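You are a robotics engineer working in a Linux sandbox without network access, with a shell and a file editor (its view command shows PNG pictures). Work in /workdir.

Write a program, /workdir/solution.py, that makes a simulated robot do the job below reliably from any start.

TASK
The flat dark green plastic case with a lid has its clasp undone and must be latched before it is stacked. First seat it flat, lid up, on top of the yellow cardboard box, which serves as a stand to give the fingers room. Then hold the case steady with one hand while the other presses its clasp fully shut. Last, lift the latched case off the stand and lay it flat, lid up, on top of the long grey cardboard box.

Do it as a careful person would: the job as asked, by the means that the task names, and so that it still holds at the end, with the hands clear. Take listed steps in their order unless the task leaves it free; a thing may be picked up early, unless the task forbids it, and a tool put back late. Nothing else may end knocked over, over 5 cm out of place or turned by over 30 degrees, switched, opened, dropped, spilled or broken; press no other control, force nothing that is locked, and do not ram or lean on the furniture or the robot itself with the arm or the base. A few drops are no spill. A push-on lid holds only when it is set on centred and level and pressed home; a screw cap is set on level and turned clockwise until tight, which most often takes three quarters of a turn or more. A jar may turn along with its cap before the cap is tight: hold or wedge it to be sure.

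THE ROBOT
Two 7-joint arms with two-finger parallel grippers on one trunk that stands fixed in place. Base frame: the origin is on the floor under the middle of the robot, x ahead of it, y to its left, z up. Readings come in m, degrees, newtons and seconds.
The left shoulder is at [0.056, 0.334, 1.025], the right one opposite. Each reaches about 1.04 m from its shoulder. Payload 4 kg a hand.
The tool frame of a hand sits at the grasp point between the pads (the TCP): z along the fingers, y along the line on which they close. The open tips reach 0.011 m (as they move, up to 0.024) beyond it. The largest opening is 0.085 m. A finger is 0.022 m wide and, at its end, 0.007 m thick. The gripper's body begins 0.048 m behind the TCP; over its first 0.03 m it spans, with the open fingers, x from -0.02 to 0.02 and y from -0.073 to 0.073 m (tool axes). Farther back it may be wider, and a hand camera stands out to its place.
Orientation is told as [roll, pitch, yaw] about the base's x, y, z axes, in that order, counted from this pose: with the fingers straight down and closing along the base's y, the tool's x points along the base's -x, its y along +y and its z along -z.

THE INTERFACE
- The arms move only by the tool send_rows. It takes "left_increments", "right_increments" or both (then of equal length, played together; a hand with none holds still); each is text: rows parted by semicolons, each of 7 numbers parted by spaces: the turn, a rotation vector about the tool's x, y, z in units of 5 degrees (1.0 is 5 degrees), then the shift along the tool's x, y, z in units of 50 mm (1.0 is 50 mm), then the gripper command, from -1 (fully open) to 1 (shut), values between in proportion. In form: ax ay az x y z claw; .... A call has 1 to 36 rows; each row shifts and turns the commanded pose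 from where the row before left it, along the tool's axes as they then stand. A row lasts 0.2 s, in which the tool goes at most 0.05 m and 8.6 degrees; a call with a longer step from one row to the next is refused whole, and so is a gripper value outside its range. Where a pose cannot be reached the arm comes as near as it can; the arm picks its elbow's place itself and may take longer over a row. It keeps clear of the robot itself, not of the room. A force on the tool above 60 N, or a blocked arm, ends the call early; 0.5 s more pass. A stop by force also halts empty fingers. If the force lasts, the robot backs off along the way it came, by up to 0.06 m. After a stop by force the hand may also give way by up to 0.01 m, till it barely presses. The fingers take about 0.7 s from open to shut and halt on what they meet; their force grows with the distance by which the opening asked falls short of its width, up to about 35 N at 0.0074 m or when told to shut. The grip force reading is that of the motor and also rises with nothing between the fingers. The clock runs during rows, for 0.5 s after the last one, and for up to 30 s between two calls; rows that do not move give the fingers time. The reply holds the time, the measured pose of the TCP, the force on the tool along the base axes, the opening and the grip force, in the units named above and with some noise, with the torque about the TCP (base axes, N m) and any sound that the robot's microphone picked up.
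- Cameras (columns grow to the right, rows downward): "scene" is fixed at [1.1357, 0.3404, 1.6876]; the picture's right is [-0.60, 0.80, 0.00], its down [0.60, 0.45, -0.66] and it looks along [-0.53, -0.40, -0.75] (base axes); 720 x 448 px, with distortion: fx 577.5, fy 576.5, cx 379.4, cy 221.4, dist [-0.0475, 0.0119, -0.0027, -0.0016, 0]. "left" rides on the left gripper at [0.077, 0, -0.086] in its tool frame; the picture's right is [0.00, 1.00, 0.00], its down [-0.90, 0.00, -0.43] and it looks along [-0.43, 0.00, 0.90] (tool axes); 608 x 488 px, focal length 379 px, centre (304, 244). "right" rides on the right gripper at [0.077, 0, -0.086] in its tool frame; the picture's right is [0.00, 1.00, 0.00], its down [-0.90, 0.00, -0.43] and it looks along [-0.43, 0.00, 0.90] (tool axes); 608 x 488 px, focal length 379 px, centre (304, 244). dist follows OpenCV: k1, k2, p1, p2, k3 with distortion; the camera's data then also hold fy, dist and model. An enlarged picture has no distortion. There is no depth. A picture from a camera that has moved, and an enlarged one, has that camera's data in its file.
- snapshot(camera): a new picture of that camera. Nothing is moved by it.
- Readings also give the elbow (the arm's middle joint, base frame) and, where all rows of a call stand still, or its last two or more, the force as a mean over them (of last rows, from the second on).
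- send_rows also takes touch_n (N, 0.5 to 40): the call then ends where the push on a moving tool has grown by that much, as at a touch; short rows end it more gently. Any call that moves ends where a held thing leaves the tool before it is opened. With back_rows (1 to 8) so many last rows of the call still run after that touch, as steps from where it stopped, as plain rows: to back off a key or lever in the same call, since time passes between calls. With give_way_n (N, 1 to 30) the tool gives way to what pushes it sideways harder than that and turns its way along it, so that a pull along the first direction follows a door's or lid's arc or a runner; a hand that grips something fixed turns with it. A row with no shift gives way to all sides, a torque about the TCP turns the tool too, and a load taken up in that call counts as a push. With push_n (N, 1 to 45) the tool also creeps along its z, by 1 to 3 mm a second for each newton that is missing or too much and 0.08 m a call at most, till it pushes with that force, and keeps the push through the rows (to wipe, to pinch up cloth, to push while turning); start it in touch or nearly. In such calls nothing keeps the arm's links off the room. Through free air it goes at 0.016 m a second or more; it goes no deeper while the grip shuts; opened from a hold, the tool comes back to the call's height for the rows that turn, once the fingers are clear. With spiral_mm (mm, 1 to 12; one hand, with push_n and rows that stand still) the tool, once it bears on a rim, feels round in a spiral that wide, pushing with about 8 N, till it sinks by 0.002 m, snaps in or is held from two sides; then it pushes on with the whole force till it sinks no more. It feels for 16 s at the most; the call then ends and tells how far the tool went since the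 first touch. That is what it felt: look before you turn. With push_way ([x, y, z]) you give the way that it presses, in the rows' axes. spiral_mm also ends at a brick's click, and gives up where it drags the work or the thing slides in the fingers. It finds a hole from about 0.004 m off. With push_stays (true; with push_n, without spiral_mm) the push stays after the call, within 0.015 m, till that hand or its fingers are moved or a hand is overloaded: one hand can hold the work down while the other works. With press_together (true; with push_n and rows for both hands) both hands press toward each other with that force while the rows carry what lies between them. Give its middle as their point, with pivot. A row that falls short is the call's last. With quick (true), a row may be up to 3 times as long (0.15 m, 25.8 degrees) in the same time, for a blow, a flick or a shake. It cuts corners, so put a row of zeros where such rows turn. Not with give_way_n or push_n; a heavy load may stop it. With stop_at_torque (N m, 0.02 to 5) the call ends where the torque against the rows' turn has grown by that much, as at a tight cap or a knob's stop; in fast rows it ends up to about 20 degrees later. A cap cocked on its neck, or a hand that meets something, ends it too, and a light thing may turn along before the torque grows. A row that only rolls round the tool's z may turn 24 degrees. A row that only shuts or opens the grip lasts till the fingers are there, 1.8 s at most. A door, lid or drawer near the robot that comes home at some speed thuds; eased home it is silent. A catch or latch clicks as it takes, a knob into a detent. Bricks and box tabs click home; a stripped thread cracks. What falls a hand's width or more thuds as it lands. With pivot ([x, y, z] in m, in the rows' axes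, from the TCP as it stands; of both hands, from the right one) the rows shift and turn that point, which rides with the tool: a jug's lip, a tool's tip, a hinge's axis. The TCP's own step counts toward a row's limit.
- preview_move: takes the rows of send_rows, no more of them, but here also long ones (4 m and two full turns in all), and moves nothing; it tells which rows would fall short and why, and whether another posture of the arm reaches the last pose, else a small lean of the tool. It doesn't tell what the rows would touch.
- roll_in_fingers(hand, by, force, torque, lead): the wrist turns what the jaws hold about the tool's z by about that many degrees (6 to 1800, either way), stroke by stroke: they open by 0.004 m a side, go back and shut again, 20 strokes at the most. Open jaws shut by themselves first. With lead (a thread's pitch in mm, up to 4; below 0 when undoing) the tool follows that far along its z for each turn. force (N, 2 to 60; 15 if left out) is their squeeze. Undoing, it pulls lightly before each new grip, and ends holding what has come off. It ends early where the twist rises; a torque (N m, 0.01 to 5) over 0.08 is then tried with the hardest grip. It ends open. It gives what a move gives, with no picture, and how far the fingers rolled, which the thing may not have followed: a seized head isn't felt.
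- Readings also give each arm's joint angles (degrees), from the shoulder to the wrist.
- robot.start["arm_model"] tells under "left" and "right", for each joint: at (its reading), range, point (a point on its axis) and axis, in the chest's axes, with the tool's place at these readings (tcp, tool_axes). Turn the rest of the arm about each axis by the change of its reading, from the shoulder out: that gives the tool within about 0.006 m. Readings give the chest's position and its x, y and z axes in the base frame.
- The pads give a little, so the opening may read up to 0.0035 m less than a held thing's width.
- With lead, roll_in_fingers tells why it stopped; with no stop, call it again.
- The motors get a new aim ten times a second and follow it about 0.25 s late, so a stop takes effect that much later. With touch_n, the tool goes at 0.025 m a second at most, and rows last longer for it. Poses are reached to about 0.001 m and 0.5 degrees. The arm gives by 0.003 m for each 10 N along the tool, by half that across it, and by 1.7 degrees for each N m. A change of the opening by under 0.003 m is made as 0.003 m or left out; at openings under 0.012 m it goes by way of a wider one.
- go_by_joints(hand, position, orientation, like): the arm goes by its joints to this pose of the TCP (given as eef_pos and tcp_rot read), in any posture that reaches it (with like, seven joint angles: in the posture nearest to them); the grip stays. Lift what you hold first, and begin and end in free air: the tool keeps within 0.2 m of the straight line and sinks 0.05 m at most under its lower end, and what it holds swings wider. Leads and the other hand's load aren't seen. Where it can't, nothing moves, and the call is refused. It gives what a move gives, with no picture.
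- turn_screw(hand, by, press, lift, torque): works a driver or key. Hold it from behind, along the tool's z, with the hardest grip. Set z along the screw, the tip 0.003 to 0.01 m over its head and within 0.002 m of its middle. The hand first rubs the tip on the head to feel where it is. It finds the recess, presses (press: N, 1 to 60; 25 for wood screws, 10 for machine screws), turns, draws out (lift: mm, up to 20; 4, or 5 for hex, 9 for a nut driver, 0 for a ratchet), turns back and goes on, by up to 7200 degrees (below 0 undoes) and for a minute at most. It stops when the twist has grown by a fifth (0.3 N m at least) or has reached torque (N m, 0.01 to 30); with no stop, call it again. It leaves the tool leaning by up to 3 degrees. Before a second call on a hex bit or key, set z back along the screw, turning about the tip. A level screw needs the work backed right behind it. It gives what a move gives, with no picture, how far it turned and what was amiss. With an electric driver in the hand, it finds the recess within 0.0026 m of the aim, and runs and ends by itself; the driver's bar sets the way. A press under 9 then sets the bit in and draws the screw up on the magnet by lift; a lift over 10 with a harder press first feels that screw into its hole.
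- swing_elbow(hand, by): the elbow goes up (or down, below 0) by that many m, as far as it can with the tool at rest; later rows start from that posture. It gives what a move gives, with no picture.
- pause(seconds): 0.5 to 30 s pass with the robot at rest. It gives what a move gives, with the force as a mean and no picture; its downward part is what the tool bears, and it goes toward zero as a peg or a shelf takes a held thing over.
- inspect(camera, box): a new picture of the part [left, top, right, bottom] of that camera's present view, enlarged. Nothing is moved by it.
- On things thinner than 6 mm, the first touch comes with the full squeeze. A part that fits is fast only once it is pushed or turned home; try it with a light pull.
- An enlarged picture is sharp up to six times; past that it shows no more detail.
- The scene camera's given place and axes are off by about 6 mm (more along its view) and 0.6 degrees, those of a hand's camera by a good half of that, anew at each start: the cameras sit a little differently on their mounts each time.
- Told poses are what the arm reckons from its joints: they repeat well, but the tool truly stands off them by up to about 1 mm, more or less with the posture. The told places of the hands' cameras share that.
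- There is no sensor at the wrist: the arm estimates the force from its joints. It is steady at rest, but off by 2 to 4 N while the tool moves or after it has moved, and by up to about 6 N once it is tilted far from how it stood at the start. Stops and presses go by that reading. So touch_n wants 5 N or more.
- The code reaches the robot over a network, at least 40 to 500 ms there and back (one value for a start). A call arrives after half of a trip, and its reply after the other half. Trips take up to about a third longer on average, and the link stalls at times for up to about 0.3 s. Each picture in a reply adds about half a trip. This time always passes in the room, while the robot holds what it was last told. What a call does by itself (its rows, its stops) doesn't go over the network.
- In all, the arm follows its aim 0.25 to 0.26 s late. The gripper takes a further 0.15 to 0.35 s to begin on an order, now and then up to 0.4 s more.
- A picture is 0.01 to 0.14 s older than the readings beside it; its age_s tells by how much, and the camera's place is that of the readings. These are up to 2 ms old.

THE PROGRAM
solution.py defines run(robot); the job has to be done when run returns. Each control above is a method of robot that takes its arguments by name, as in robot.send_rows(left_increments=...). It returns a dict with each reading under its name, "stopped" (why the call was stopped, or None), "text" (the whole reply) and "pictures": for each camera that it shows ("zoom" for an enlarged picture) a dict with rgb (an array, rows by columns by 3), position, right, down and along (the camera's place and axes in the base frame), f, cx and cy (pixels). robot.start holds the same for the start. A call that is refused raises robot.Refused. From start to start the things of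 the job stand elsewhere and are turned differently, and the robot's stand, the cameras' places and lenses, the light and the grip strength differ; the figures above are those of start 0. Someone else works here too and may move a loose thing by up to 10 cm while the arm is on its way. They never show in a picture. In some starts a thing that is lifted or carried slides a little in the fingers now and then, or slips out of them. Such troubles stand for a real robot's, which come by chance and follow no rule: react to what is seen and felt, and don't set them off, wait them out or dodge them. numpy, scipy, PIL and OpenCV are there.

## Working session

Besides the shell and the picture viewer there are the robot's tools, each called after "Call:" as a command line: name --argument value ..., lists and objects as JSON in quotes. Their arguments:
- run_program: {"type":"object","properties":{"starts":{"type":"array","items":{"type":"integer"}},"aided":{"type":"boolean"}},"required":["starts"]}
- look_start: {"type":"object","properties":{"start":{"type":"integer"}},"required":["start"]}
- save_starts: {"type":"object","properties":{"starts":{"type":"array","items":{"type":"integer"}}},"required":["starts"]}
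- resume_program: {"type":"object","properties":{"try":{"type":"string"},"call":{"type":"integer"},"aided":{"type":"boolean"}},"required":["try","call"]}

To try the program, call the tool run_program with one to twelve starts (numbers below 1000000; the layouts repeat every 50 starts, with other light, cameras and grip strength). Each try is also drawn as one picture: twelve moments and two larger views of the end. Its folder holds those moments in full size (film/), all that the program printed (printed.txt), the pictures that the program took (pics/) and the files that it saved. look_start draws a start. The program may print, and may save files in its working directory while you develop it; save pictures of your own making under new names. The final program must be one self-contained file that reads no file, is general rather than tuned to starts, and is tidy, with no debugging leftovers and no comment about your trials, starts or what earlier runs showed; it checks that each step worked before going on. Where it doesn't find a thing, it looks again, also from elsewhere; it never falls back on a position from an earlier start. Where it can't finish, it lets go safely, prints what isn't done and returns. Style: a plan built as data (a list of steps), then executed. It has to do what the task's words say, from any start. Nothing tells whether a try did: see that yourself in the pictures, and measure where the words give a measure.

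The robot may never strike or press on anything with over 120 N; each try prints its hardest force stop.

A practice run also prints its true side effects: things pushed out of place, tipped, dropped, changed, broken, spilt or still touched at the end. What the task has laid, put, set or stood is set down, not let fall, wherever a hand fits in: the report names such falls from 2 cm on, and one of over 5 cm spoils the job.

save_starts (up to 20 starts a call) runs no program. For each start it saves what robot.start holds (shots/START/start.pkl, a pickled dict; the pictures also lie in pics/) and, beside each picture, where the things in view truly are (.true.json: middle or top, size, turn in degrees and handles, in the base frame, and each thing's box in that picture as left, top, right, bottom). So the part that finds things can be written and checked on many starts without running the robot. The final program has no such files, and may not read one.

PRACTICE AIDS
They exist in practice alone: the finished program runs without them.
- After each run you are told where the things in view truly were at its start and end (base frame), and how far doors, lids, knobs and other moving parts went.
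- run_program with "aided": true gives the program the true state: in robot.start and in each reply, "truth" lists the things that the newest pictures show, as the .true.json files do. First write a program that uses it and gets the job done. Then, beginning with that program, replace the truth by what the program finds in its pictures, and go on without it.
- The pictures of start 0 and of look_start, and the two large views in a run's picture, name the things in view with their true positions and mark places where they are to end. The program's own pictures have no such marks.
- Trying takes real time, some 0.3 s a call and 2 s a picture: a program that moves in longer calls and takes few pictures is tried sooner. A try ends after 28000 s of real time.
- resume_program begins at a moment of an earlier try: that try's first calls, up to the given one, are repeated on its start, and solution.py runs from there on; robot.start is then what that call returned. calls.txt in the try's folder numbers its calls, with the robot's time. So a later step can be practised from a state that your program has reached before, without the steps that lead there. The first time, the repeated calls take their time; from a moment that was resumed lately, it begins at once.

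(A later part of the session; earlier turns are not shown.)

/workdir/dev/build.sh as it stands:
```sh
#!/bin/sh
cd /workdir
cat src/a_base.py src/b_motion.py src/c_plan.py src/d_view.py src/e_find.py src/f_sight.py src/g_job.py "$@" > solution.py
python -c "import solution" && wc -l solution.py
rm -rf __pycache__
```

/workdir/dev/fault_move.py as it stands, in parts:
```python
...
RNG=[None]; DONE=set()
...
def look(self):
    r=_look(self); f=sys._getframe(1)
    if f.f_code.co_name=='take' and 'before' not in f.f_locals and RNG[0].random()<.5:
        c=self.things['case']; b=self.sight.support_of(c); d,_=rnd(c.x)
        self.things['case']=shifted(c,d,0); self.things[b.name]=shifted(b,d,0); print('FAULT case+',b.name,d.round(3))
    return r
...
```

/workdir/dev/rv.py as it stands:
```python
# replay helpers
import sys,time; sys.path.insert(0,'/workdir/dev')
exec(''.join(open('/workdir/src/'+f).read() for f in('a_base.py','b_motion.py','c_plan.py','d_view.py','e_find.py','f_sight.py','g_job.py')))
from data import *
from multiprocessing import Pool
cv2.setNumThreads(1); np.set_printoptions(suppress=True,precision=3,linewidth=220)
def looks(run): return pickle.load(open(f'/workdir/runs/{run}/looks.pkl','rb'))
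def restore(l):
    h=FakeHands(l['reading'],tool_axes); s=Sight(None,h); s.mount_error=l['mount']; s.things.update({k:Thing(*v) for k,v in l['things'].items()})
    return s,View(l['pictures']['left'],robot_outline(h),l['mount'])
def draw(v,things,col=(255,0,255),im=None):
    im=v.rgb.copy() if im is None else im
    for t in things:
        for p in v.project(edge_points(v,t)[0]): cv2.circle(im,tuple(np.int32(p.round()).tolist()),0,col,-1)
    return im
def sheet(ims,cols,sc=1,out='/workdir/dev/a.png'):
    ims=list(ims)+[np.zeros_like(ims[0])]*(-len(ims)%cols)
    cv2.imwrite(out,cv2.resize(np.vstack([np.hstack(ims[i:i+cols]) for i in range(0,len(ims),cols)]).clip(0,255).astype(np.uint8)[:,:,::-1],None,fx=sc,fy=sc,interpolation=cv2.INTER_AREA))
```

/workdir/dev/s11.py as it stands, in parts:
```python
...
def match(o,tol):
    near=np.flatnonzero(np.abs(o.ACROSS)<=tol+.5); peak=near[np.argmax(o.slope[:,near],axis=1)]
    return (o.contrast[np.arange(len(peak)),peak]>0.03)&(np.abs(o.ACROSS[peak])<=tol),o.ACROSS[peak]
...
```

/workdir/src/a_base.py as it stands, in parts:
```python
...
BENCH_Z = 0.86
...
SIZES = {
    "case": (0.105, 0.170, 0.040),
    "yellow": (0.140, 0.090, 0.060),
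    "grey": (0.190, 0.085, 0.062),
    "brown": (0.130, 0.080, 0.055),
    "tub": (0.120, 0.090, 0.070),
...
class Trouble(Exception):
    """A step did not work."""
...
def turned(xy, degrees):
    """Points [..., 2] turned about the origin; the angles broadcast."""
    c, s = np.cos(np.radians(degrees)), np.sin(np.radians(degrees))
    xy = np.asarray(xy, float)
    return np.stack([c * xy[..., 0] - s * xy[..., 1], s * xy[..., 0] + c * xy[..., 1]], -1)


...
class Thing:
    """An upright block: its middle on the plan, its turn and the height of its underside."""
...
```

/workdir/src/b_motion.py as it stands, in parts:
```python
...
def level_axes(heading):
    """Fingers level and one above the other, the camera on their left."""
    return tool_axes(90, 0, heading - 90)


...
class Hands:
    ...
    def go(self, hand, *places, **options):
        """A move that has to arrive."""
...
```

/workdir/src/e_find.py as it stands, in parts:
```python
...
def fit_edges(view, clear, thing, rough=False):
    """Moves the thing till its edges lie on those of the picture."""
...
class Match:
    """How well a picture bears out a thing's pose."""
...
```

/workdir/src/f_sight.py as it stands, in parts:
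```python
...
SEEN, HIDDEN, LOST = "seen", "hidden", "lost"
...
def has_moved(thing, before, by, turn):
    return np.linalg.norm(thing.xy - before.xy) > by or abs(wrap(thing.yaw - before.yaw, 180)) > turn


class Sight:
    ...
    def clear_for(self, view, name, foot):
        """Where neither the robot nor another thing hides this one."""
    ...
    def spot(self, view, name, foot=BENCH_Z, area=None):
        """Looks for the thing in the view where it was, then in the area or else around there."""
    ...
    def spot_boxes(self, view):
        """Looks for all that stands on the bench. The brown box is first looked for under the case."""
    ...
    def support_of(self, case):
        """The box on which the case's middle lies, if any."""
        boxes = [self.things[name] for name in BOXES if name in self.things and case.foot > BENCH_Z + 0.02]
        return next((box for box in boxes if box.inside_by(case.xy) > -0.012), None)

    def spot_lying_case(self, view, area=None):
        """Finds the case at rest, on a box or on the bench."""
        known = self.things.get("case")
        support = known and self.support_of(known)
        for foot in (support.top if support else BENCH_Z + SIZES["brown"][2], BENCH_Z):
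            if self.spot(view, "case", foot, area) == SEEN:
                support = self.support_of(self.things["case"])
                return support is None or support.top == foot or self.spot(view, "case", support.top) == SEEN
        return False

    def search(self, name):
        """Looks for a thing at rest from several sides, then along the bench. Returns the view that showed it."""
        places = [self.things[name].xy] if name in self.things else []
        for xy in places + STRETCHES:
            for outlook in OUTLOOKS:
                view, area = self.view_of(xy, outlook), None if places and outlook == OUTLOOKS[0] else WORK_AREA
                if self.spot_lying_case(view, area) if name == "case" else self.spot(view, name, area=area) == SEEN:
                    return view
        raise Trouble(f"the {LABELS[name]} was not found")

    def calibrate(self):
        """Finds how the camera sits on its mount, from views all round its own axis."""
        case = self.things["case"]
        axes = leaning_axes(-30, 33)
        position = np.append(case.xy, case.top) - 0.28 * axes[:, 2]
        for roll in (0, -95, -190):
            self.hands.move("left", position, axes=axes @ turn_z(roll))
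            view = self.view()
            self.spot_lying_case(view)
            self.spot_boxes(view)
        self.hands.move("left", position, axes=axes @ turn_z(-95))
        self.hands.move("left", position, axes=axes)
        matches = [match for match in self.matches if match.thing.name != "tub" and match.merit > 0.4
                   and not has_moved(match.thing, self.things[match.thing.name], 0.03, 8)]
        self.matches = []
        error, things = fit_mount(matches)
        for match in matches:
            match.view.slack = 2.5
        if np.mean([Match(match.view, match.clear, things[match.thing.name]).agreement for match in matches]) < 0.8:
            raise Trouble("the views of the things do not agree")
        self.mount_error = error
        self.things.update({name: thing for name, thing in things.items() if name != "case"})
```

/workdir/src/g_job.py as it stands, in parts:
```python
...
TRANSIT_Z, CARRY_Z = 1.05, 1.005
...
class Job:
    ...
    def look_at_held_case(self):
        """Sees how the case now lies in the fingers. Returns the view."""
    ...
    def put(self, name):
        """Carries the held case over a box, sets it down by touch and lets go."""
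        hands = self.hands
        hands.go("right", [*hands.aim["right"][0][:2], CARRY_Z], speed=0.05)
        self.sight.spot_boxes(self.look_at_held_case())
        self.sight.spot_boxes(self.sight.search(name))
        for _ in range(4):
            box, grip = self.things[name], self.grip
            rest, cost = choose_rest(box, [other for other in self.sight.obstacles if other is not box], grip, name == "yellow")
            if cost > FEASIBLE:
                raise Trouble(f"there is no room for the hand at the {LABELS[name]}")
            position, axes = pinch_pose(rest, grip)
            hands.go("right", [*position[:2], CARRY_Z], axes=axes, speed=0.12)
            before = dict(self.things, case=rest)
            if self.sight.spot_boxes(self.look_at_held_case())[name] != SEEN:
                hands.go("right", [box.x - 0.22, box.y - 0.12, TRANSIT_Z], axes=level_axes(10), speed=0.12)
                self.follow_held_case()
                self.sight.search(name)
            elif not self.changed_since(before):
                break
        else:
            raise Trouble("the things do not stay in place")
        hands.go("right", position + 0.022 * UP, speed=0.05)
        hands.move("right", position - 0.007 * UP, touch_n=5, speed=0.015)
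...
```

Call:
run_program --starts '[5010,70011,300014,2016,900018,41022]'

```text
start 5010: the program ran to its end; ended at 186 s after 112 calls; force stops 0; side effects: none; picture: runs/022_start5010/film.png
truly, at the start (base frame, m): green parts case middle [0.769, 0.215, 0.93], turned -90.0 degrees; chipboard screw box middle [0.695, -0.082, 0.89], turned 40.0 degrees; green case clasp middle [0.705, 0.215, 0.949], turned to 70.0 degrees (shut 0.0, open 80.0); wire wool box middle [0.73, -0.413, 0.891], turned 32.0 degrees; green case lid middle [0.77, 0.215, 0.95], turned to -0.0 degrees (shut 0.0, open 170.0); coach bolt box middle [0.73, 0.235, 0.887], turned -90.0 degrees
truly, at the end (base frame, m): green parts case middle [0.732, -0.421, 0.937], turned -107.0 degrees; chipboard screw box middle [0.703, -0.074, 0.89], turned 44.0 degrees; green case clasp middle [0.68, -0.405, 0.947], turned to -0.0 degrees (shut 0.0, open 80.0); wire wool box middle [0.73, -0.413, 0.891], turned 32.0 degrees; green case lid middle [0.733, -0.421, 0.957], turned to -0.0 degrees (shut 0.0, open 170.0); spent battery tub middle [0.81, -0.69, 0.895], turned -90.0 degrees; sanding block middle [0.965, -0.525, 0.875], turned -114.0 degrees; cross screwdriver middle [0.925, -0.33, 0.875], turned 98.0 degrees; paint brush middle [0.99, -0.7, 0.868], turned 13.0 degrees
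truly, parts that move: green case clasp turns from 0 (shut) to 80 (open) degrees: 70 at the start, -0 to 70 on the way, -0 at the end; green case lid turns from 0 (shut) to 170 (open) degrees: -0 at the start, -0 to -0 on the way, -0 at the end; bracket bolt turns from 0 (shut) to 200 (open) degrees: 0 at the start, 0 to 0 on the way, 0 at the end; started nail slides from 0 (shut) to 24 (open) mm: 0 at the start, 0 to 0 on the way, 0 at the end; left workbench drawer slides from 0 (shut) to 544 (open) mm: 0 at the start, 0 to 0 on the way, 0 at the end; started screw turns from 0 (shut) to 1656 (open) degrees: 0 at the start, 0 to 0 on the way, 0 at the end; ultrasonic bath power button slides from 0 (shut) to 2 (open) mm: -0 at the start, -0 to -0 on the way, -0 at the end; right workbench drawer slides from 0 (shut) to 544 (open) mm: 0 at the start, 0 to 0 on the way, 0 at the end
FAULT yellow [0.073 0.013] -24
72.5 right hand out of reach, approached as far as the arm can: row 7 (row 7: joint 4 at its end (1 is at the shoulder); short by 0.015
73.4 right hand out of reach, approached as far as the arm can: row 1 (row 1: joint 4 at its end (1 is at the shoulder); short by 0.013
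Trying to seat the case on the yellow box: the right hand stopped 27 mm short (out of reach).
seen moved 78.5 12 yellow [ 0.768 -0.07 ] 16 -> [ 0.695 -0.083] 40
FAULT case+ yellow [-0.059 -0.023]
seen moved 141.3 26 case [ 0.625 -0.129] -30 -> [ 0.684 -0.106] -30
seen moved 155.7 29 case [ 0.684 -0.106] -30 -> [ 0.693 -0.097] -27
seen moved 158.2 30 yellow [ 0.636 -0.106] 39 -> [ 0.703 -0.074] 44
FAULT grey [-0.023  0.047] -14
seen moved 169.9 33 grey [ 0.707 -0.366] 18 -> [ 0.73  -0.413] 32
Done: the latched case lies on the grey box.
mount n14 [-2.3  2.9  1. ]; g[-32 -72  15] c0.9; rest0.5; rest0.6; g[ 36 -66  75] c0.3; g[ 36 -66  75] c0.3; press True; tab False; g[ 36 -66  75] c0.8; g[ 24 -66  75] c0.3; rest0.0; rest0.1
37 views cpu 25 {}

start 70011: the program crashed; ended at 144 s after 74 calls; force stops 0; side effects: none; picture: runs/022_start70011/film.png
truly, at the start (base frame, m): green parts case middle [0.719, 0.215, 0.93], turned -90.0 degrees; chipboard screw box middle [0.708, -0.083, 0.89], turned -88.0 degrees; green case clasp middle [0.655, 0.215, 0.949], turned to 70.0 degrees (shut 0.0, open 80.0); wire wool box middle [0.673, -0.347, 0.891], turned 118.0 degrees; green case lid middle [0.72, 0.215, 0.95], turned to -0.0 degrees (shut 0.0, open 170.0); coach bolt box middle [0.68, 0.235, 0.887], turned -90.0 degrees; big nut middle [0.65, 0.53, 0.864], turned -50.0 degrees; long bolt middle [0.692, 0.581, 0.865], turned 20.0 degrees
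truly, at the end (base frame, m): green parts case middle [0.695, -0.083, 0.935], turned -130.0 degrees; chipboard screw box middle [0.708, -0.083, 0.89], turned -88.0 degrees; green case clasp middle [0.646, -0.043, 0.954], turned to 70.0 degrees (shut 0.0, open 80.0); wire wool box middle [0.673, -0.347, 0.891], turned 118.0 degrees; green case lid middle [0.696, -0.084, 0.955], turned to -0.0 degrees (shut 0.0, open 170.0); coach bolt box middle [0.68, 0.235, 0.887], turned -90.0 degrees; cross screwdriver middle [0.875, -0.33, 0.875], turned 98.0 degrees
truly, parts that move: green case clasp turns from 0 (shut) to 80 (open) degrees: 70 at the start, 70 to 70 on the way, 70 at the end; green case lid turns from 0 (shut) to 170 (open) degrees: -0 at the start, -0 to -0 on the way, -0 at the end; bracket bolt turns from 0 (shut) to 200 (open) degrees: 0 at the start, 0 to 0 on the way, 0 at the end; left workbench drawer slides from 0 (shut) to 544 (open) mm: 0 at the start, 0 to 0 on the way, 0 at the end; ultrasonic bath power button slides from 0 (shut) to 2 (open) mm: -0 at the start, -0 to -0 on the way, -0 at the end; started nail slides from 0 (shut) to 24 (open) mm: 0 at the start, 0 to 0 on the way, 0 at the end; started screw turns from 0 (shut) to 1656 (open) degrees: 0 at the start, 0 to 0 on the way, 0 at the end; right workbench drawer slides from 0 (shut) to 544 (open) mm: 0 at the start, 0 to 0 on the way, 0 at the end
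FAULT yellow [0.04  0.003] 5
79.0 right hand out of reach, approached as far as the arm can: row 8 (row 8: joint 4 at its end (1 is at the shoulder); short by 0.008
80.0 right hand out of reach, approached as far as the arm can: row 1 (row 1: joint 4 at its end (1 is at the shoulder); short by 0.017
Trying to seat the case on the yellow box: the right hand stopped 37 mm short (out of reach).
seen moved 85.0 12 yellow [ 0.749 -0.08 ] -83 -> [ 0.709 -0.083] -86
FAULT case+ yellow [ 0.053 -0.001]
seen moved 107.8 19 case [ 0.75  -0.083] -40 -> [ 0.697 -0.083] -40
Trying to latch the clasp: the case does not lie on a box, so no finger fits under it.
Trying to latch the clasp: the case does not lie on a box, so no finger fits under it.
mount n14 [-3.9  2.7 -2.8]; g[-32 -72  15] c0.9; rest0.9; rest1.0; g[-36 -60  90] c0.8; g[-36 -63  82] c1.0
24 views cpu 23 {}
Traceback (most recent call last):
  File "solution.py", line 1220, in run
    RNG[0]=np.random.default_rng(int(abs(robot.start['left_eef_pos'][0]*1e4+robot.start['right_eef_pos'][1]*1e5))); _run2(robot)
                                                                                                                    ~~~~~^^^^^^^
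  File "solution.py", line 1184, in run
    try: _run(robot)
         ~~~~^^^^^^^
  File "solution.py", line 1113, in run
    step(job, *arguments)
    ~~~~^^^^^^^^^^^^^^^^^
  File "solution.py", line 912, in latch
    self.move_case(stand)
    ~~~~~~~~~~~~~~^^^^^^^
  File "solution.py", line 904, in move_case
    self.take(carry_cost, onto)
    ~~~~~~~~~^^^^^^^^^^^^^^^^^^
  File "solution.py", line 963, in take
    self.look_at_lying_case()
    ~~~~~~~~~~~~~~~~~~~~~~~^^
  File "solution.py", line 1215, in look
    self.things['case']=shifted(c,d,0); self.things[b.name]=shifted(b,d,0); print('FAULT case+',b.name,d.round(3))
                                                            ~~~~~~~^^^^^^^
  File "solution.py", line 1191, in shifted
    def shifted(t,d,a): return replace(t,x=t.x+d[0],y=t.y+d[1],yaw=t.yaw+a)
                                           ^^^
AttributeError: 'NoneType' object has no attribute 'x'

start 300014: the program crashed; ended at 164 s after 91 calls; force stops 0; side effects: none; picture: runs/022_start300014/film.png
truly, at the start (base frame, m): green parts case middle [0.769, 0.265, 0.93], turned -90.0 degrees; chipboard screw box middle [0.71, 0.05, 0.89], turned 160.0 degrees; green case clasp middle [0.705, 0.265, 0.949], turned to 70.0 degrees (shut 0.0, open 80.0); wire wool box middle [0.707, -0.199, 0.891], turned 137.0 degrees
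truly, at the end (base frame, m): green parts case middle [0.687, 0.048, 0.935], turned -137.0 degrees; chipboard screw box middle [0.71, 0.05, 0.89], turned 160.0 degrees; green case clasp middle [0.65, 0.088, 0.945], turned to -0.0 degrees (shut 0.0, open 80.0); wire wool box middle [0.707, -0.199, 0.891], turned 137.0 degrees; green case lid middle [0.688, 0.047, 0.955], turned to -0.0 degrees (shut 0.0, open 170.0); coach bolt box middle [0.73, 0.285, 0.887], turned -90.0 degrees; cross screwdriver middle [0.925, -0.28, 0.875], turned 98.0 degrees
truly, parts that move: green case clasp turns from 0 (shut) to 80 (open) degrees: 70 at the start, -0 to 70 on the way, -0 at the end; green case lid turns from 0 (shut) to 170 (open) degrees: -0 at the start, -0 to -0 on the way, -0 at the end; bracket bolt turns from 0 (shut) to 200 (open) degrees: 0 at the start, 0 to 0 on the way, 0 at the end; started nail slides from 0 (shut) to 24 (open) mm: 0 at the start, 0 to 0 on the way, 0 at the end; left workbench drawer slides from 0 (shut) to 544 (open) mm: 0 at the start, 0 to 0 on the way, 0 at the end; ultrasonic bath power button slides from 0 (shut) to 2 (open) mm: -0 at the start, -0 to -0 on the way, -0 at the end; started screw turns from 0 (shut) to 1656 (open) degrees: 0 at the start, 0 to 0 on the way, 0 at the end; right workbench drawer slides from 0 (shut) to 544 (open) mm: 0 at the start, 0 to 0 on the way, 0 at the end
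FAULT yellow [-0.031 -0.039] 9
seen moved 72.8 11 yellow [0.681 0.011] -11 -> [0.711 0.049] -22
FAULT case+ yellow [ 0.057 -0.016]
seen moved 95.2 17 case [0.745 0.03 ] -47 -> [0.689 0.046] -47
FAULT case+ yellow [0.045 0.071]
seen moved 147.0 25 case [0.734 0.118] -46 -> [0.688 0.046] -47
Trying to lay the case on the grey box: the case does not lie on a box, so no finger fits under it.
mount n15 [1.2 2.2 5.7]; g[-32 -72   8] c1.2; rest1.0; rest0.4; g[ 28 -63  90] c0.1; g[ 12 -72  68] c0.9; g[ 28 -60  90] c0.0; press True; tab False; g[-32 -66  68] c0.0
27 views cpu 20 {}
Traceback (most recent call last):
  File "solution.py", line 1220, in run
    RNG[0]=np.random.default_rng(int(abs(robot.start['left_eef_pos'][0]*1e4+robot.start['right_eef_pos'][1]*1e5))); _run2(robot)
                                                                                                                    ~~~~~^^^^^^^
  File "solution.py", line 1184, in run
    try: _run(robot)
         ~~~~^^^^^^^
  File "solution.py", line 1113, in run
    step(job, *arguments)
    ~~~~^^^^^^^^^^^^^^^^^
  File "solution.py", line 904, in move_case
    self.take(carry_cost, onto)
    ~~~~~~~~~^^^^^^^^^^^^^^^^^^
  File "solution.py", line 963, in take
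    self.look_at_lying_case()
    ~~~~~~~~~~~~~~~~~~~~~~~^^
  File "solution.py", line 1215, in look
    self.things['case']=shifted(c,d,0); self.things[b.name]=shifted(b,d,0); print('FAULT case+',b.name,d.round(3))
                                                            ~~~~~~~^^^^^^^
  File "solution.py", line 1191, in shifted
    def shifted(t,d,a): return replace(t,x=t.x+d[0],y=t.y+d[1],yaw=t.yaw+a)
                                           ^^^
AttributeError: 'NoneType' object has no attribute 'x'

start 2016: the program crashed; ended at 142 s after 67 calls; force stops 0; side effects: none; picture: runs/022_start2016/film.png
truly, at the start (base frame, m): green parts case middle [0.669, 0.215, 0.93], turned -90.0 degrees; chipboard screw box middle [0.629, -0.119, 0.89], turned -17.0 degrees; green case clasp middle [0.605, 0.215, 0.949], turned to 70.0 degrees (shut 0.0, open 80.0); wire wool box middle [0.641, -0.345, 0.891], turned 172.0 degrees; vice screw bar middle [0.46, 0.75, 0.906], turned to 0.0 degrees (shut 0.0, open 200.0); vice jaw middle [0.535, 0.75, 0.93], slid to 0.0 (shut 0.0, open 0.08); big nut middle [0.6, 0.53, 0.864], turned -50.0 degrees
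truly, at the end (base frame, m): green parts case middle [0.586, -0.12, 0.935], turned -142.0 degrees; chipboard screw box middle [0.629, -0.119, 0.89], turned -17.0 degrees; green case clasp middle [0.547, -0.07, 0.954], turned to 70.0 degrees (shut 0.0, open 80.0); wire wool box middle [0.641, -0.345, 0.891], turned 172.0 degrees; green case lid middle [0.587, -0.121, 0.955], turned to -0.0 degrees (shut 0.0, open 170.0); coach bolt box middle [0.63, 0.235, 0.887], turned -90.0 degrees; cross screwdriver middle [0.825, -0.33, 0.875], turned 98.0 degrees; hammer middle [0.848, -0.04, 0.876], turned -93.0 degrees
truly, parts that move: green case clasp turns from 0 (shut) to 80 (open) degrees: 70 at the start, 70 to 70 on the way, 70 at the end; vice screw bar turns from 0 (shut) to 200 (open) degrees: 0 at the start, 0 to 0 on the way, 0 at the end; vice jaw slides from 0 (shut) to 80 (open) mm: 0 at the start, 0 to 0 on the way, 0 at the end; green case lid turns from 0 (shut) to 170 (open) degrees: -0 at the start, -0 to -0 on the way, -0 at the end; bracket bolt turns from 0 (shut) to 200 (open) degrees: 0 at the start, 0 to 0 on the way, 0 at the end; left workbench drawer slides from 0 (shut) to 544 (open) mm: 0 at the start, 0 to 0 on the way, 0 at the end; ultrasonic bath power button slides from 0 (shut) to 2 (open) mm: -0 at the start, -0 to -0 on the way, -0 at the end; ultrasonic bath timer knob turns from 0 (shut) to 270 (open) degrees: 0 at the start, 0 to 0 on the way, 0 at the end
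FAULT yellow [0.054 0.014] 0
84.4 right hand out of reach, approached as far as the arm can: row 4 (row 4: joint 4, 6 at its end (1 is at the shoulder); short by 0.
85.1 right hand out of reach, approached as far as the arm can: row 1 (row 1: joint 4, 6 at its end (1 is at the shoulder); short by 0.
Trying to seat the case on the yellow box: the right hand stopped 92 mm short (out of reach).
seen moved 91.1 12 yellow [ 0.682 -0.105] -17 -> [ 0.628 -0.12 ] -17
seen moved 99.4 14 case [ 0.59  -0.121] -51 -> [ 0.58  -0.129] -51
FAULT case+ yellow [0.046 0.084]
seen moved 123.1 20 case [ 0.632 -0.037] -52 -> [ 0.587 -0.121] -52
Trying to latch the clasp: the case does not lie on a box, so no finger fits under it.
mount n14 [ 0.9 -3.1  0. ]; g[-32 -69  15] c0.7; rest1.4; rest1.3; rest1.5; g[ 24 -66 105] c0.7; g[ 32 -66 105] c0.1
23 views cpu 26 {}
Traceback (most recent call last):
  File "solution.py", line 1220, in run
    RNG[0]=np.random.default_rng(int(abs(robot.start['left_eef_pos'][0]*1e4+robot.start['right_eef_pos'][1]*1e5))); _run2(robot)
                                                                                                                    ~~~~~^^^^^^^
  File "solution.py", line 1184, in run
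    try: _run(robot)
         ~~~~^^^^^^^
  File "solution.py", line 1113, in run
    step(job, *arguments)
    ~~~~^^^^^^^^^^^^^^^^^
  File "solution.py", line 912, in latch
    self.move_case(stand)
    ~~~~~~~~~~~~~~^^^^^^^
  File "solution.py", line 904, in move_case
    self.take(carry_cost, onto)
    ~~~~~~~~~^^^^^^^^^^^^^^^^^^
  File "solution.py", line 963, in take
    self.look_at_lying_case()
    ~~~~~~~~~~~~~~~~~~~~~~~^^
  File "solution.py", line 1215, in look
    self.things['case']=shifted(c,d,0); self.things[b.name]=shifted(b,d,0); print('FAULT case+',b.name,d.round(3))
                                                            ~~~~~~~^^^^^^^
  File "solution.py", line 1191, in shifted
    def shifted(t,d,a): return replace(t,x=t.x+d[0],y=t.y+d[1],yaw=t.yaw+a)
                                           ^^^
AttributeError: 'NoneType' object has no attribute 'x'

start 900018: the program crashed; ended at 143 s after 75 calls; force stops 0; side effects: none; picture: runs/022_start900018/film.png
truly, at the start (base frame, m): green parts case middle [0.719, 0.215, 0.93], turned -90.0 degrees; chipboard screw box middle [0.711, -0.031, 0.89], turned -125.0 degrees; green case clasp middle [0.655, 0.215, 0.949], turned to 70.0 degrees (shut 0.0, open 80.0); wire wool box middle [0.725, -0.38, 0.891], turned -103.0 degrees; green case lid middle [0.72, 0.215, 0.95], turned to -0.0 degrees (shut 0.0, open 170.0); coach bolt box middle [0.68, 0.235, 0.887], turned -90.0 degrees
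truly, at the end (base frame, m): green parts case middle [0.695, -0.057, 0.935], turned -137.0 degrees; chipboard screw box middle [0.711, -0.031, 0.89], turned -125.0 degrees; green case clasp middle [0.652, -0.01, 0.954], turned to 70.0 degrees (shut 0.0, open 80.0); wire wool box middle [0.725, -0.38, 0.891], turned -103.0 degrees; green case lid middle [0.695, -0.058, 0.955], turned to -0.0 degrees (shut 0.0, open 170.0); coach bolt box middle [0.68, 0.235, 0.887], turned -90.0 degrees; cross screwdriver middle [0.875, -0.33, 0.875], turned 98.0 degrees
truly, parts that move: green case clasp turns from 0 (shut) to 80 (open) degrees: 70 at the start, 70 to 70 on the way, 70 at the end; green case lid turns from 0 (shut) to 170 (open) degrees: -0 at the start, -0 to -0 on the way, -0 at the end; bracket bolt turns from 0 (shut) to 200 (open) degrees: 0 at the start, 0 to 0 on the way, 0 at the end; started nail slides from 0 (shut) to 24 (open) mm: 0 at the start, 0 to 0 on the way, 0 at the end; left workbench drawer slides from 0 (shut) to 544 (open) mm: 0 at the start, 0 to 0 on the way, 0 at the end; started screw turns from 0 (shut) to 1656 (open) degrees: 0 at the start, 0 to 0 on the way, 0 at the end; ultrasonic bath power button slides from 0 (shut) to 2 (open) mm: -0 at the start, -0 to -0 on the way, -0 at the end; right workbench drawer slides from 0 (shut) to 544 (open) mm: 0 at the start, 0 to 0 on the way, 0 at the end
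FAULT yellow [-0.035  0.033] -15
74.5 right hand out of reach, approached as far as the arm can: row 6 (row 6: joint 4 at its end (1 is at the shoulder); short by 0.018
75.6 right hand out of reach, approached as far as the arm can: row 1 (row 1: joint 4 at its end (1 is at the shoulder); short by 0.016
Trying to seat the case on the yellow box: the right hand stopped 52 mm short (out of reach).
seen moved 80.1 12 yellow [0.676 0.002] 40 -> [ 0.711 -0.032] 56
FAULT case+ yellow [ 0.043 -0.065]
seen moved 108.4 19 case [ 0.738 -0.124] -47 -> [ 0.695 -0.059] -47
Trying to latch the clasp: the case does not lie on a box, so no finger fits under it.
Trying to latch the clasp: the case does not lie on a box, so no finger fits under it.
mount n13 [-2.2  0.2 -4.4]; g[-32 -72  22] c0.9; rest0.6; rest0.5; g[ 36 -66  98] c0.1; g[ 32 -66  90] c0.2
24 views cpu 25 {}
Traceback (most recent call last):
  File "solution.py", line 1220, in run
    RNG[0]=np.random.default_rng(int(abs(robot.start['left_eef_pos'][0]*1e4+robot.start['right_eef_pos'][1]*1e5))); _run2(robot)
                                                                                                                    ~~~~~^^^^^^^
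  File "solution.py", line 1184, in run
    try: _run(robot)
         ~~~~^^^^^^^
  File "solution.py", line 1113, in run
    step(job, *arguments)
    ~~~~^^^^^^^^^^^^^^^^^
  File "solution.py", line 912, in latch
    self.move_case(stand)
    ~~~~~~~~~~~~~~^^^^^^^
  File "solution.py", line 904, in move_case
    self.take(carry_cost, onto)
    ~~~~~~~~~^^^^^^^^^^^^^^^^^^
  File "solution.py", line 963, in take
    self.look_at_lying_case()
    ~~~~~~~~~~~~~~~~~~~~~~~^^
  File "solution.py", line 1215, in look
    self.things['case']=shifted(c,d,0); self.things[b.name]=shifted(b,d,0); print('FAULT case+',b.name,d.round(3))
                                                            ~~~~~~~^^^^^^^
  File "solution.py", line 1191, in shifted
    def shifted(t,d,a): return replace(t,x=t.x+d[0],y=t.y+d[1],yaw=t.yaw+a)
                                           ^^^
AttributeError: 'NoneType' object has no attribute 'x'

start 41022: the program ran to its end; ended at 212 s after 121 calls; force stops 0; side effects: none; picture: runs/022_start41022/film.png
truly, at the start (base frame, m): green parts case middle [0.719, 0.215, 0.93], turned -90.0 degrees; chipboard screw box middle [0.658, -0.083, 0.89], turned 172.0 degrees; green case clasp middle [0.655, 0.215, 0.949], turned to 70.0 degrees (shut 0.0, open 80.0); wire wool box middle [0.676, -0.387, 0.891], turned -64.0 degrees; green case lid middle [0.72, 0.215, 0.95], turned to -0.0 degrees (shut 0.0, open 170.0); coach bolt box middle [0.68, 0.235, 0.887], turned -90.0 degrees; big nut middle [0.65, 0.53, 0.864], turned -50.0 degrees; wire brush middle [0.856, 0.32, 0.88], turned -88.0 degrees; long bolt middle [0.692, 0.581, 0.865], turned 20.0 degrees
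truly, at the end (base frame, m): green parts case middle [0.626, -0.089, 0.935], turned -125.0 degrees; chipboard screw box middle [0.658, -0.083, 0.89], turned 172.0 degrees; green case clasp middle [0.581, -0.057, 0.945], turned to -0.0 degrees (shut 0.0, open 80.0); wire wool box middle [0.676, -0.387, 0.891], turned -64.0 degrees; coach bolt box middle [0.68, 0.235, 0.887], turned -90.0 degrees; big nut middle [0.65, 0.53, 0.864], turned -50.0 degrees; green case lid middle [0.628, -0.089, 0.955], turned to -0.0 degrees (shut 0.0, open 170.0); wire brush middle [0.856, 0.32, 0.88], turned -88.0 degrees; big nut middle [0.742, 0.555, 0.864], turned -70.0 degrees; long bolt middle [0.692, 0.581, 0.865], turned 20.0 degrees; long bolt middle [0.798, 0.567, 0.865], turned -98.0 degrees; cross screwdriver middle [0.875, -0.33, 0.875], turned 98.0 degrees; long bolt middle [0.747, 0.618, 0.865], turned -138.0 degrees
truly, parts that move: green case clasp turns from 0 (shut) to 80 (open) degrees: 70 at the start, -0 to 70 on the way, -0 at the end; green case lid turns from 0 (shut) to 170 (open) degrees: -0 at the start, -0 to -0 on the way, -0 at the end; bracket bolt turns from 0 (shut) to 200 (open) degrees: 0 at the start, 0 to 0 on the way, 0 at the end; started nail slides from 0 (shut) to 24 (open) mm: 0 at the start, 0 to 0 on the way, 0 at the end; left workbench drawer slides from 0 (shut) to 544 (open) mm: 0 at the start, 0 to 0 on the way, 0 at the end; ultrasonic bath power button slides from 0 (shut) to 2 (open) mm: -0 at the start, -0 to -0 on the way, -0 at the end; started screw turns from 0 (shut) to 1656 (open) degrees: 0 at the start, 0 to 0 on the way, 0 at the end; right workbench drawer slides from 0 (shut) to 544 (open) mm: 0 at the start, 0 to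 0 on the way, 0 at the end
FAULT yellow [0.041 0.035] 16
72.8 right hand out of reach, approached as far as the arm can: row 7 (row 7: joint 4 at its end (1 is at the shoulder); short by 0.014
73.8 right hand out of reach, approached as far as the arm can: row 1 (row 1: joint 4 at its end (1 is at the shoulder); short by 0.013
Trying to seat the case on the yellow box: the right hand stopped 43 mm short (out of reach).
lost 78.8 12 case 0.986
seen moved 78.8 12 yellow [ 0.697 -0.048] 9 -> [ 0.656 -0.082] -10
FAULT case+ yellow [0.021 0.038]
seen moved 104.2 19 case [ 0.649 -0.05 ] -35 -> [ 0.627 -0.089] -35
FAULT case+ yellow [ 0.052 -0.039]
seen moved 150.7 27 case [ 0.68  -0.128] -34 -> [ 0.627 -0.089] -35
Trying to lay the case on the grey box: the case does not lie on a box, so no finger fits under it.
Trying to lay the case on the grey box: the case does not lie on a box, so no finger fits under it.
Trying to lay the case on the grey box: the case does not lie on a box, so no finger fits under it.
Trying to lay the case on the grey box: the case does not lie on a box, so no finger fits under it.
Not done: lay the case on the grey box.
mount n15 [ 2.5 -0.8  1.6]; g[-32 -72  15] c0.9; rest0.5; rest0.6; g[ 36 -60  90] c0.0; g[ 36 -60  90] c0.0; g[ 32 -60  90] c0.0; press True; tab False; g[-28 -63  90] c0.1
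31 views cpu 26 {}
```

```bash
cd /workdir && cat > dev/r6.py <<'E'
exec(open('dev/rv.py').read())
import glob
def one(f):
    run=f.split('/')[1]; L=looks(run); out=[]
    for i,l in enumerate(L[:-1]):
        nx=L[i+1]['things']
        if i<5: continue
        s,v=restore(l); s.things.update({k:Thing(*x) for k,x in nx.items()}); b=s.support_of(s.things['case'])
        if b is None or abs(s.things['case'].foot-b.top)>.003: continue
        m=Match(v,s.clear_for(v,b.name,b.foot),b); out.append((b.name[0],round(m.seen,2),round(m.agreement,2),round(float(m.colour),2)))
    return run,[(n,*np.min([o[1:] for o in out if o[0]==n],0).tolist()) for n in 'byg' if any(o[0]==n for o in out)]
with Pool(2) as p:
    for r in p.imap(one,sorted(sum([glob.glob(f'runs/{a}*/looks.pkl') for a in sys.argv[1:]],[]))): print(*r)
E
python dev/r6.py 019 021; grep -c -E "(yellow|grey) lost" runs/0{18,19,21}*/log.txt | grep -v ':0'
```

```text
019_start100 [('b', 0.64, 0.94, 0.92), ('y', 0.03, 0.97, 0.47), ('g', 0.32, 0.94, 0.86)]
019_start101 [('b', 0.65, 0.95, 0.97), ('y', 0.1, 0.94, 0.92), ('g', 0.42, 0.92, 0.82)]
019_start102 [('b', 0.65, 0.76, 0.94), ('y', 0.22, 1.0, 0.66), ('g', 0.42, 0.94, 0.77)]
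019_start112 [('b', 0.6, 0.94, 0.98), ('y', 0.12, 0.86, 0.94)]
019_start118 [('b', 0.66, 0.95, 0.7), ('y', 0.23, 0.98, 0.78), ('g', 0.38, 0.91, 0.73)]
019_start122 [('b', 0.65, 0.94, 0.98), ('y', 0.03, 0.8, 0.58), ('g', 0.5, 0.88, 0.89)]
019_start123 [('b', 0.62, 0.87, 0.93), ('y', 0.01, 0.81, 0.0), ('g', 0.51, 0.77, 0.71)]
019_start125 [('b', 0.59, 0.86, 0.92), ('y', 0.26, 0.91, 0.92), ('g', 0.51, 0.91, 0.9)]
019_start126 [('b', 0.64, 0.94, 0.96), ('y', 0.11, 0.91, 0.84), ('g', 0.48, 0.95, 0.89)]
019_start127 [('b', 0.63, 0.93, 0.87), ('y', 0.04, 0.92, 0.57), ('g', 0.38, 0.96, 0.87)]
019_start128 [('b', 0.58, 0.94, 0.85), ('y', 0.32, 0.97, 0.36), ('g', 0.45, 0.94, 0.85)]
019_start129 [('b', 0.62, 0.91, 0.88), ('y', 0.14, 0.88, 0.76), ('g', 0.4, 0.87, 0.74)]
021_start103 [('b', 0.64, 0.9, 0.96), ('y', 0.21, 0.92, 0.55), ('g', 0.41, 0.99, 0.92)]
021_start104 [('b', 0.6, 0.95, 0.81), ('y', 0.01, 0.83, 0.12), ('g', 0.35, 0.95, 0.83)]
021_start105 [('b', 0.6, 0.95, 0.96), ('y', 0.05, 0.77, 0.27), ('g', 0.5, 0.74, 0.7)]
021_start106 [('b', 0.63, 0.95, 0.96), ('y', 0.31, 0.92, 0.86), ('g', 0.5, 0.91, 0.87)]
021_start107 [('b', 0.64, 0.93, 0.98), ('y', 0.19, 0.86, 0.46), ('g', 0.5, 0.85, 0.82)]
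021_start108 [('b', 0.65, 0.93, 0.82), ('y', 0.15, 0.93, 0.45), ('g', 0.37, 0.86, 0.64)]
021_start109 [('b', 0.65, 0.94, 0.95), ('y', 0.1, 0.89, 0.94), ('g', 0.28, 0.91, 0.84)]
021_start112 [('b', 0.63, 0.94, 0.98), ('y', 0.11, 0.79, 0.91), ('g', 0.28, 0.95, 0.78)]
runs/018_start120/log.txt:2
```

```bash
cd /workdir && python - <<'E'
s=open('src/f_sight.py').read()
old=s[s.index('    def spot_lying_case'):s.index('    def search')]
new='''    def spot_lying_case(self, view, area=None):
        """Finds the case at rest, on a box or on the bench."""
        known = self.things.get("case")
        support = known and self.support_of(known)
        for foot in (support.top if support else BENCH_Z + SIZES["brown"][2], BENCH_Z):
            if self.spot(view, "case", foot, area) == SEEN:
                if support and foot == support.top and has_moved(self.things["case"], known, 0.015, 10):
                    self.follow_support(view, support, known)
                support = self.support_of(self.things["case"])
                return support is None or support.top == foot or self.spot(view, "case", support.top) == SEEN
        return False

    def follow_support(self, view, box, case_before):
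        """The case lies elsewhere than it did: sees whether its box has stayed or gone along."""
        case, clear = self.things["case"], self.clear_for(view, box.name, BENCH_Z)
        turn = case.yaw - case_before.yaw
        along = Thing(box.name, *(case.xy + turned(box.xy - case_before.xy, turn)), box.yaw + turn)
        matches = {guess: Match(view, clear, fit_edges(view, clear, guess)) for guess in (box, along)}
        self.things[box.name] = max(matches, key=lambda guess: matches[guess].seen * (matches[guess].agreement - 0.7))

'''
s=s.replace(old,new)
old=s[s.index('        matches = [match for match in self.matches'):s.index('        error, things = fit_mount')]
new='''        best = {match.thing.name: match.thing for match in sorted(self.matches, key=lambda match: match.merit)}
        matches = [match for match in self.matches if match.thing.name != "tub" and match.merit > 0.4
                   and not has_moved(match.thing, best[match.thing.name], 0.03, 6)]
        self.matches = []
        if len(matches) < 5:
            raise Trouble("too few views show the things well")
'''
s=s.replace(old,new)
open('src/f_sight.py','w').write(s)
s=open('src/g_job.py').read()
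s=s.replace('''        self.sight.spot_boxes(self.look_at_held_case())
        self.sight.spot_boxes(self.sight.search(name))
''','''        lifted, lifted_axes = hands.aim["right"]
        self.sight.spot_boxes(self.look_at_held_case())
        self.sight.spot_boxes(self.sight.search(name))
''')
s=s.replace('''hands.go("right", [box.x - 0.22, box.y - 0.12, TRANSIT_Z], axes=level_axes(10), speed=0.12)''','''hands.go("right", lifted, axes=lifted_axes, speed=0.12)''')
open('src/g_job.py','w').write(s)
s=open('dev/fault_move.py').read()
s=s.replace("and RNG[0].random()<.5:","and RNG[0].random()<.5 and self.sight.support_of(self.things['case']):")
open('dev/fault_move.py','w').write(s)
E
dev/build.sh dev/log.py dev/fault_move.py
```

```text
1234 solution.py
```

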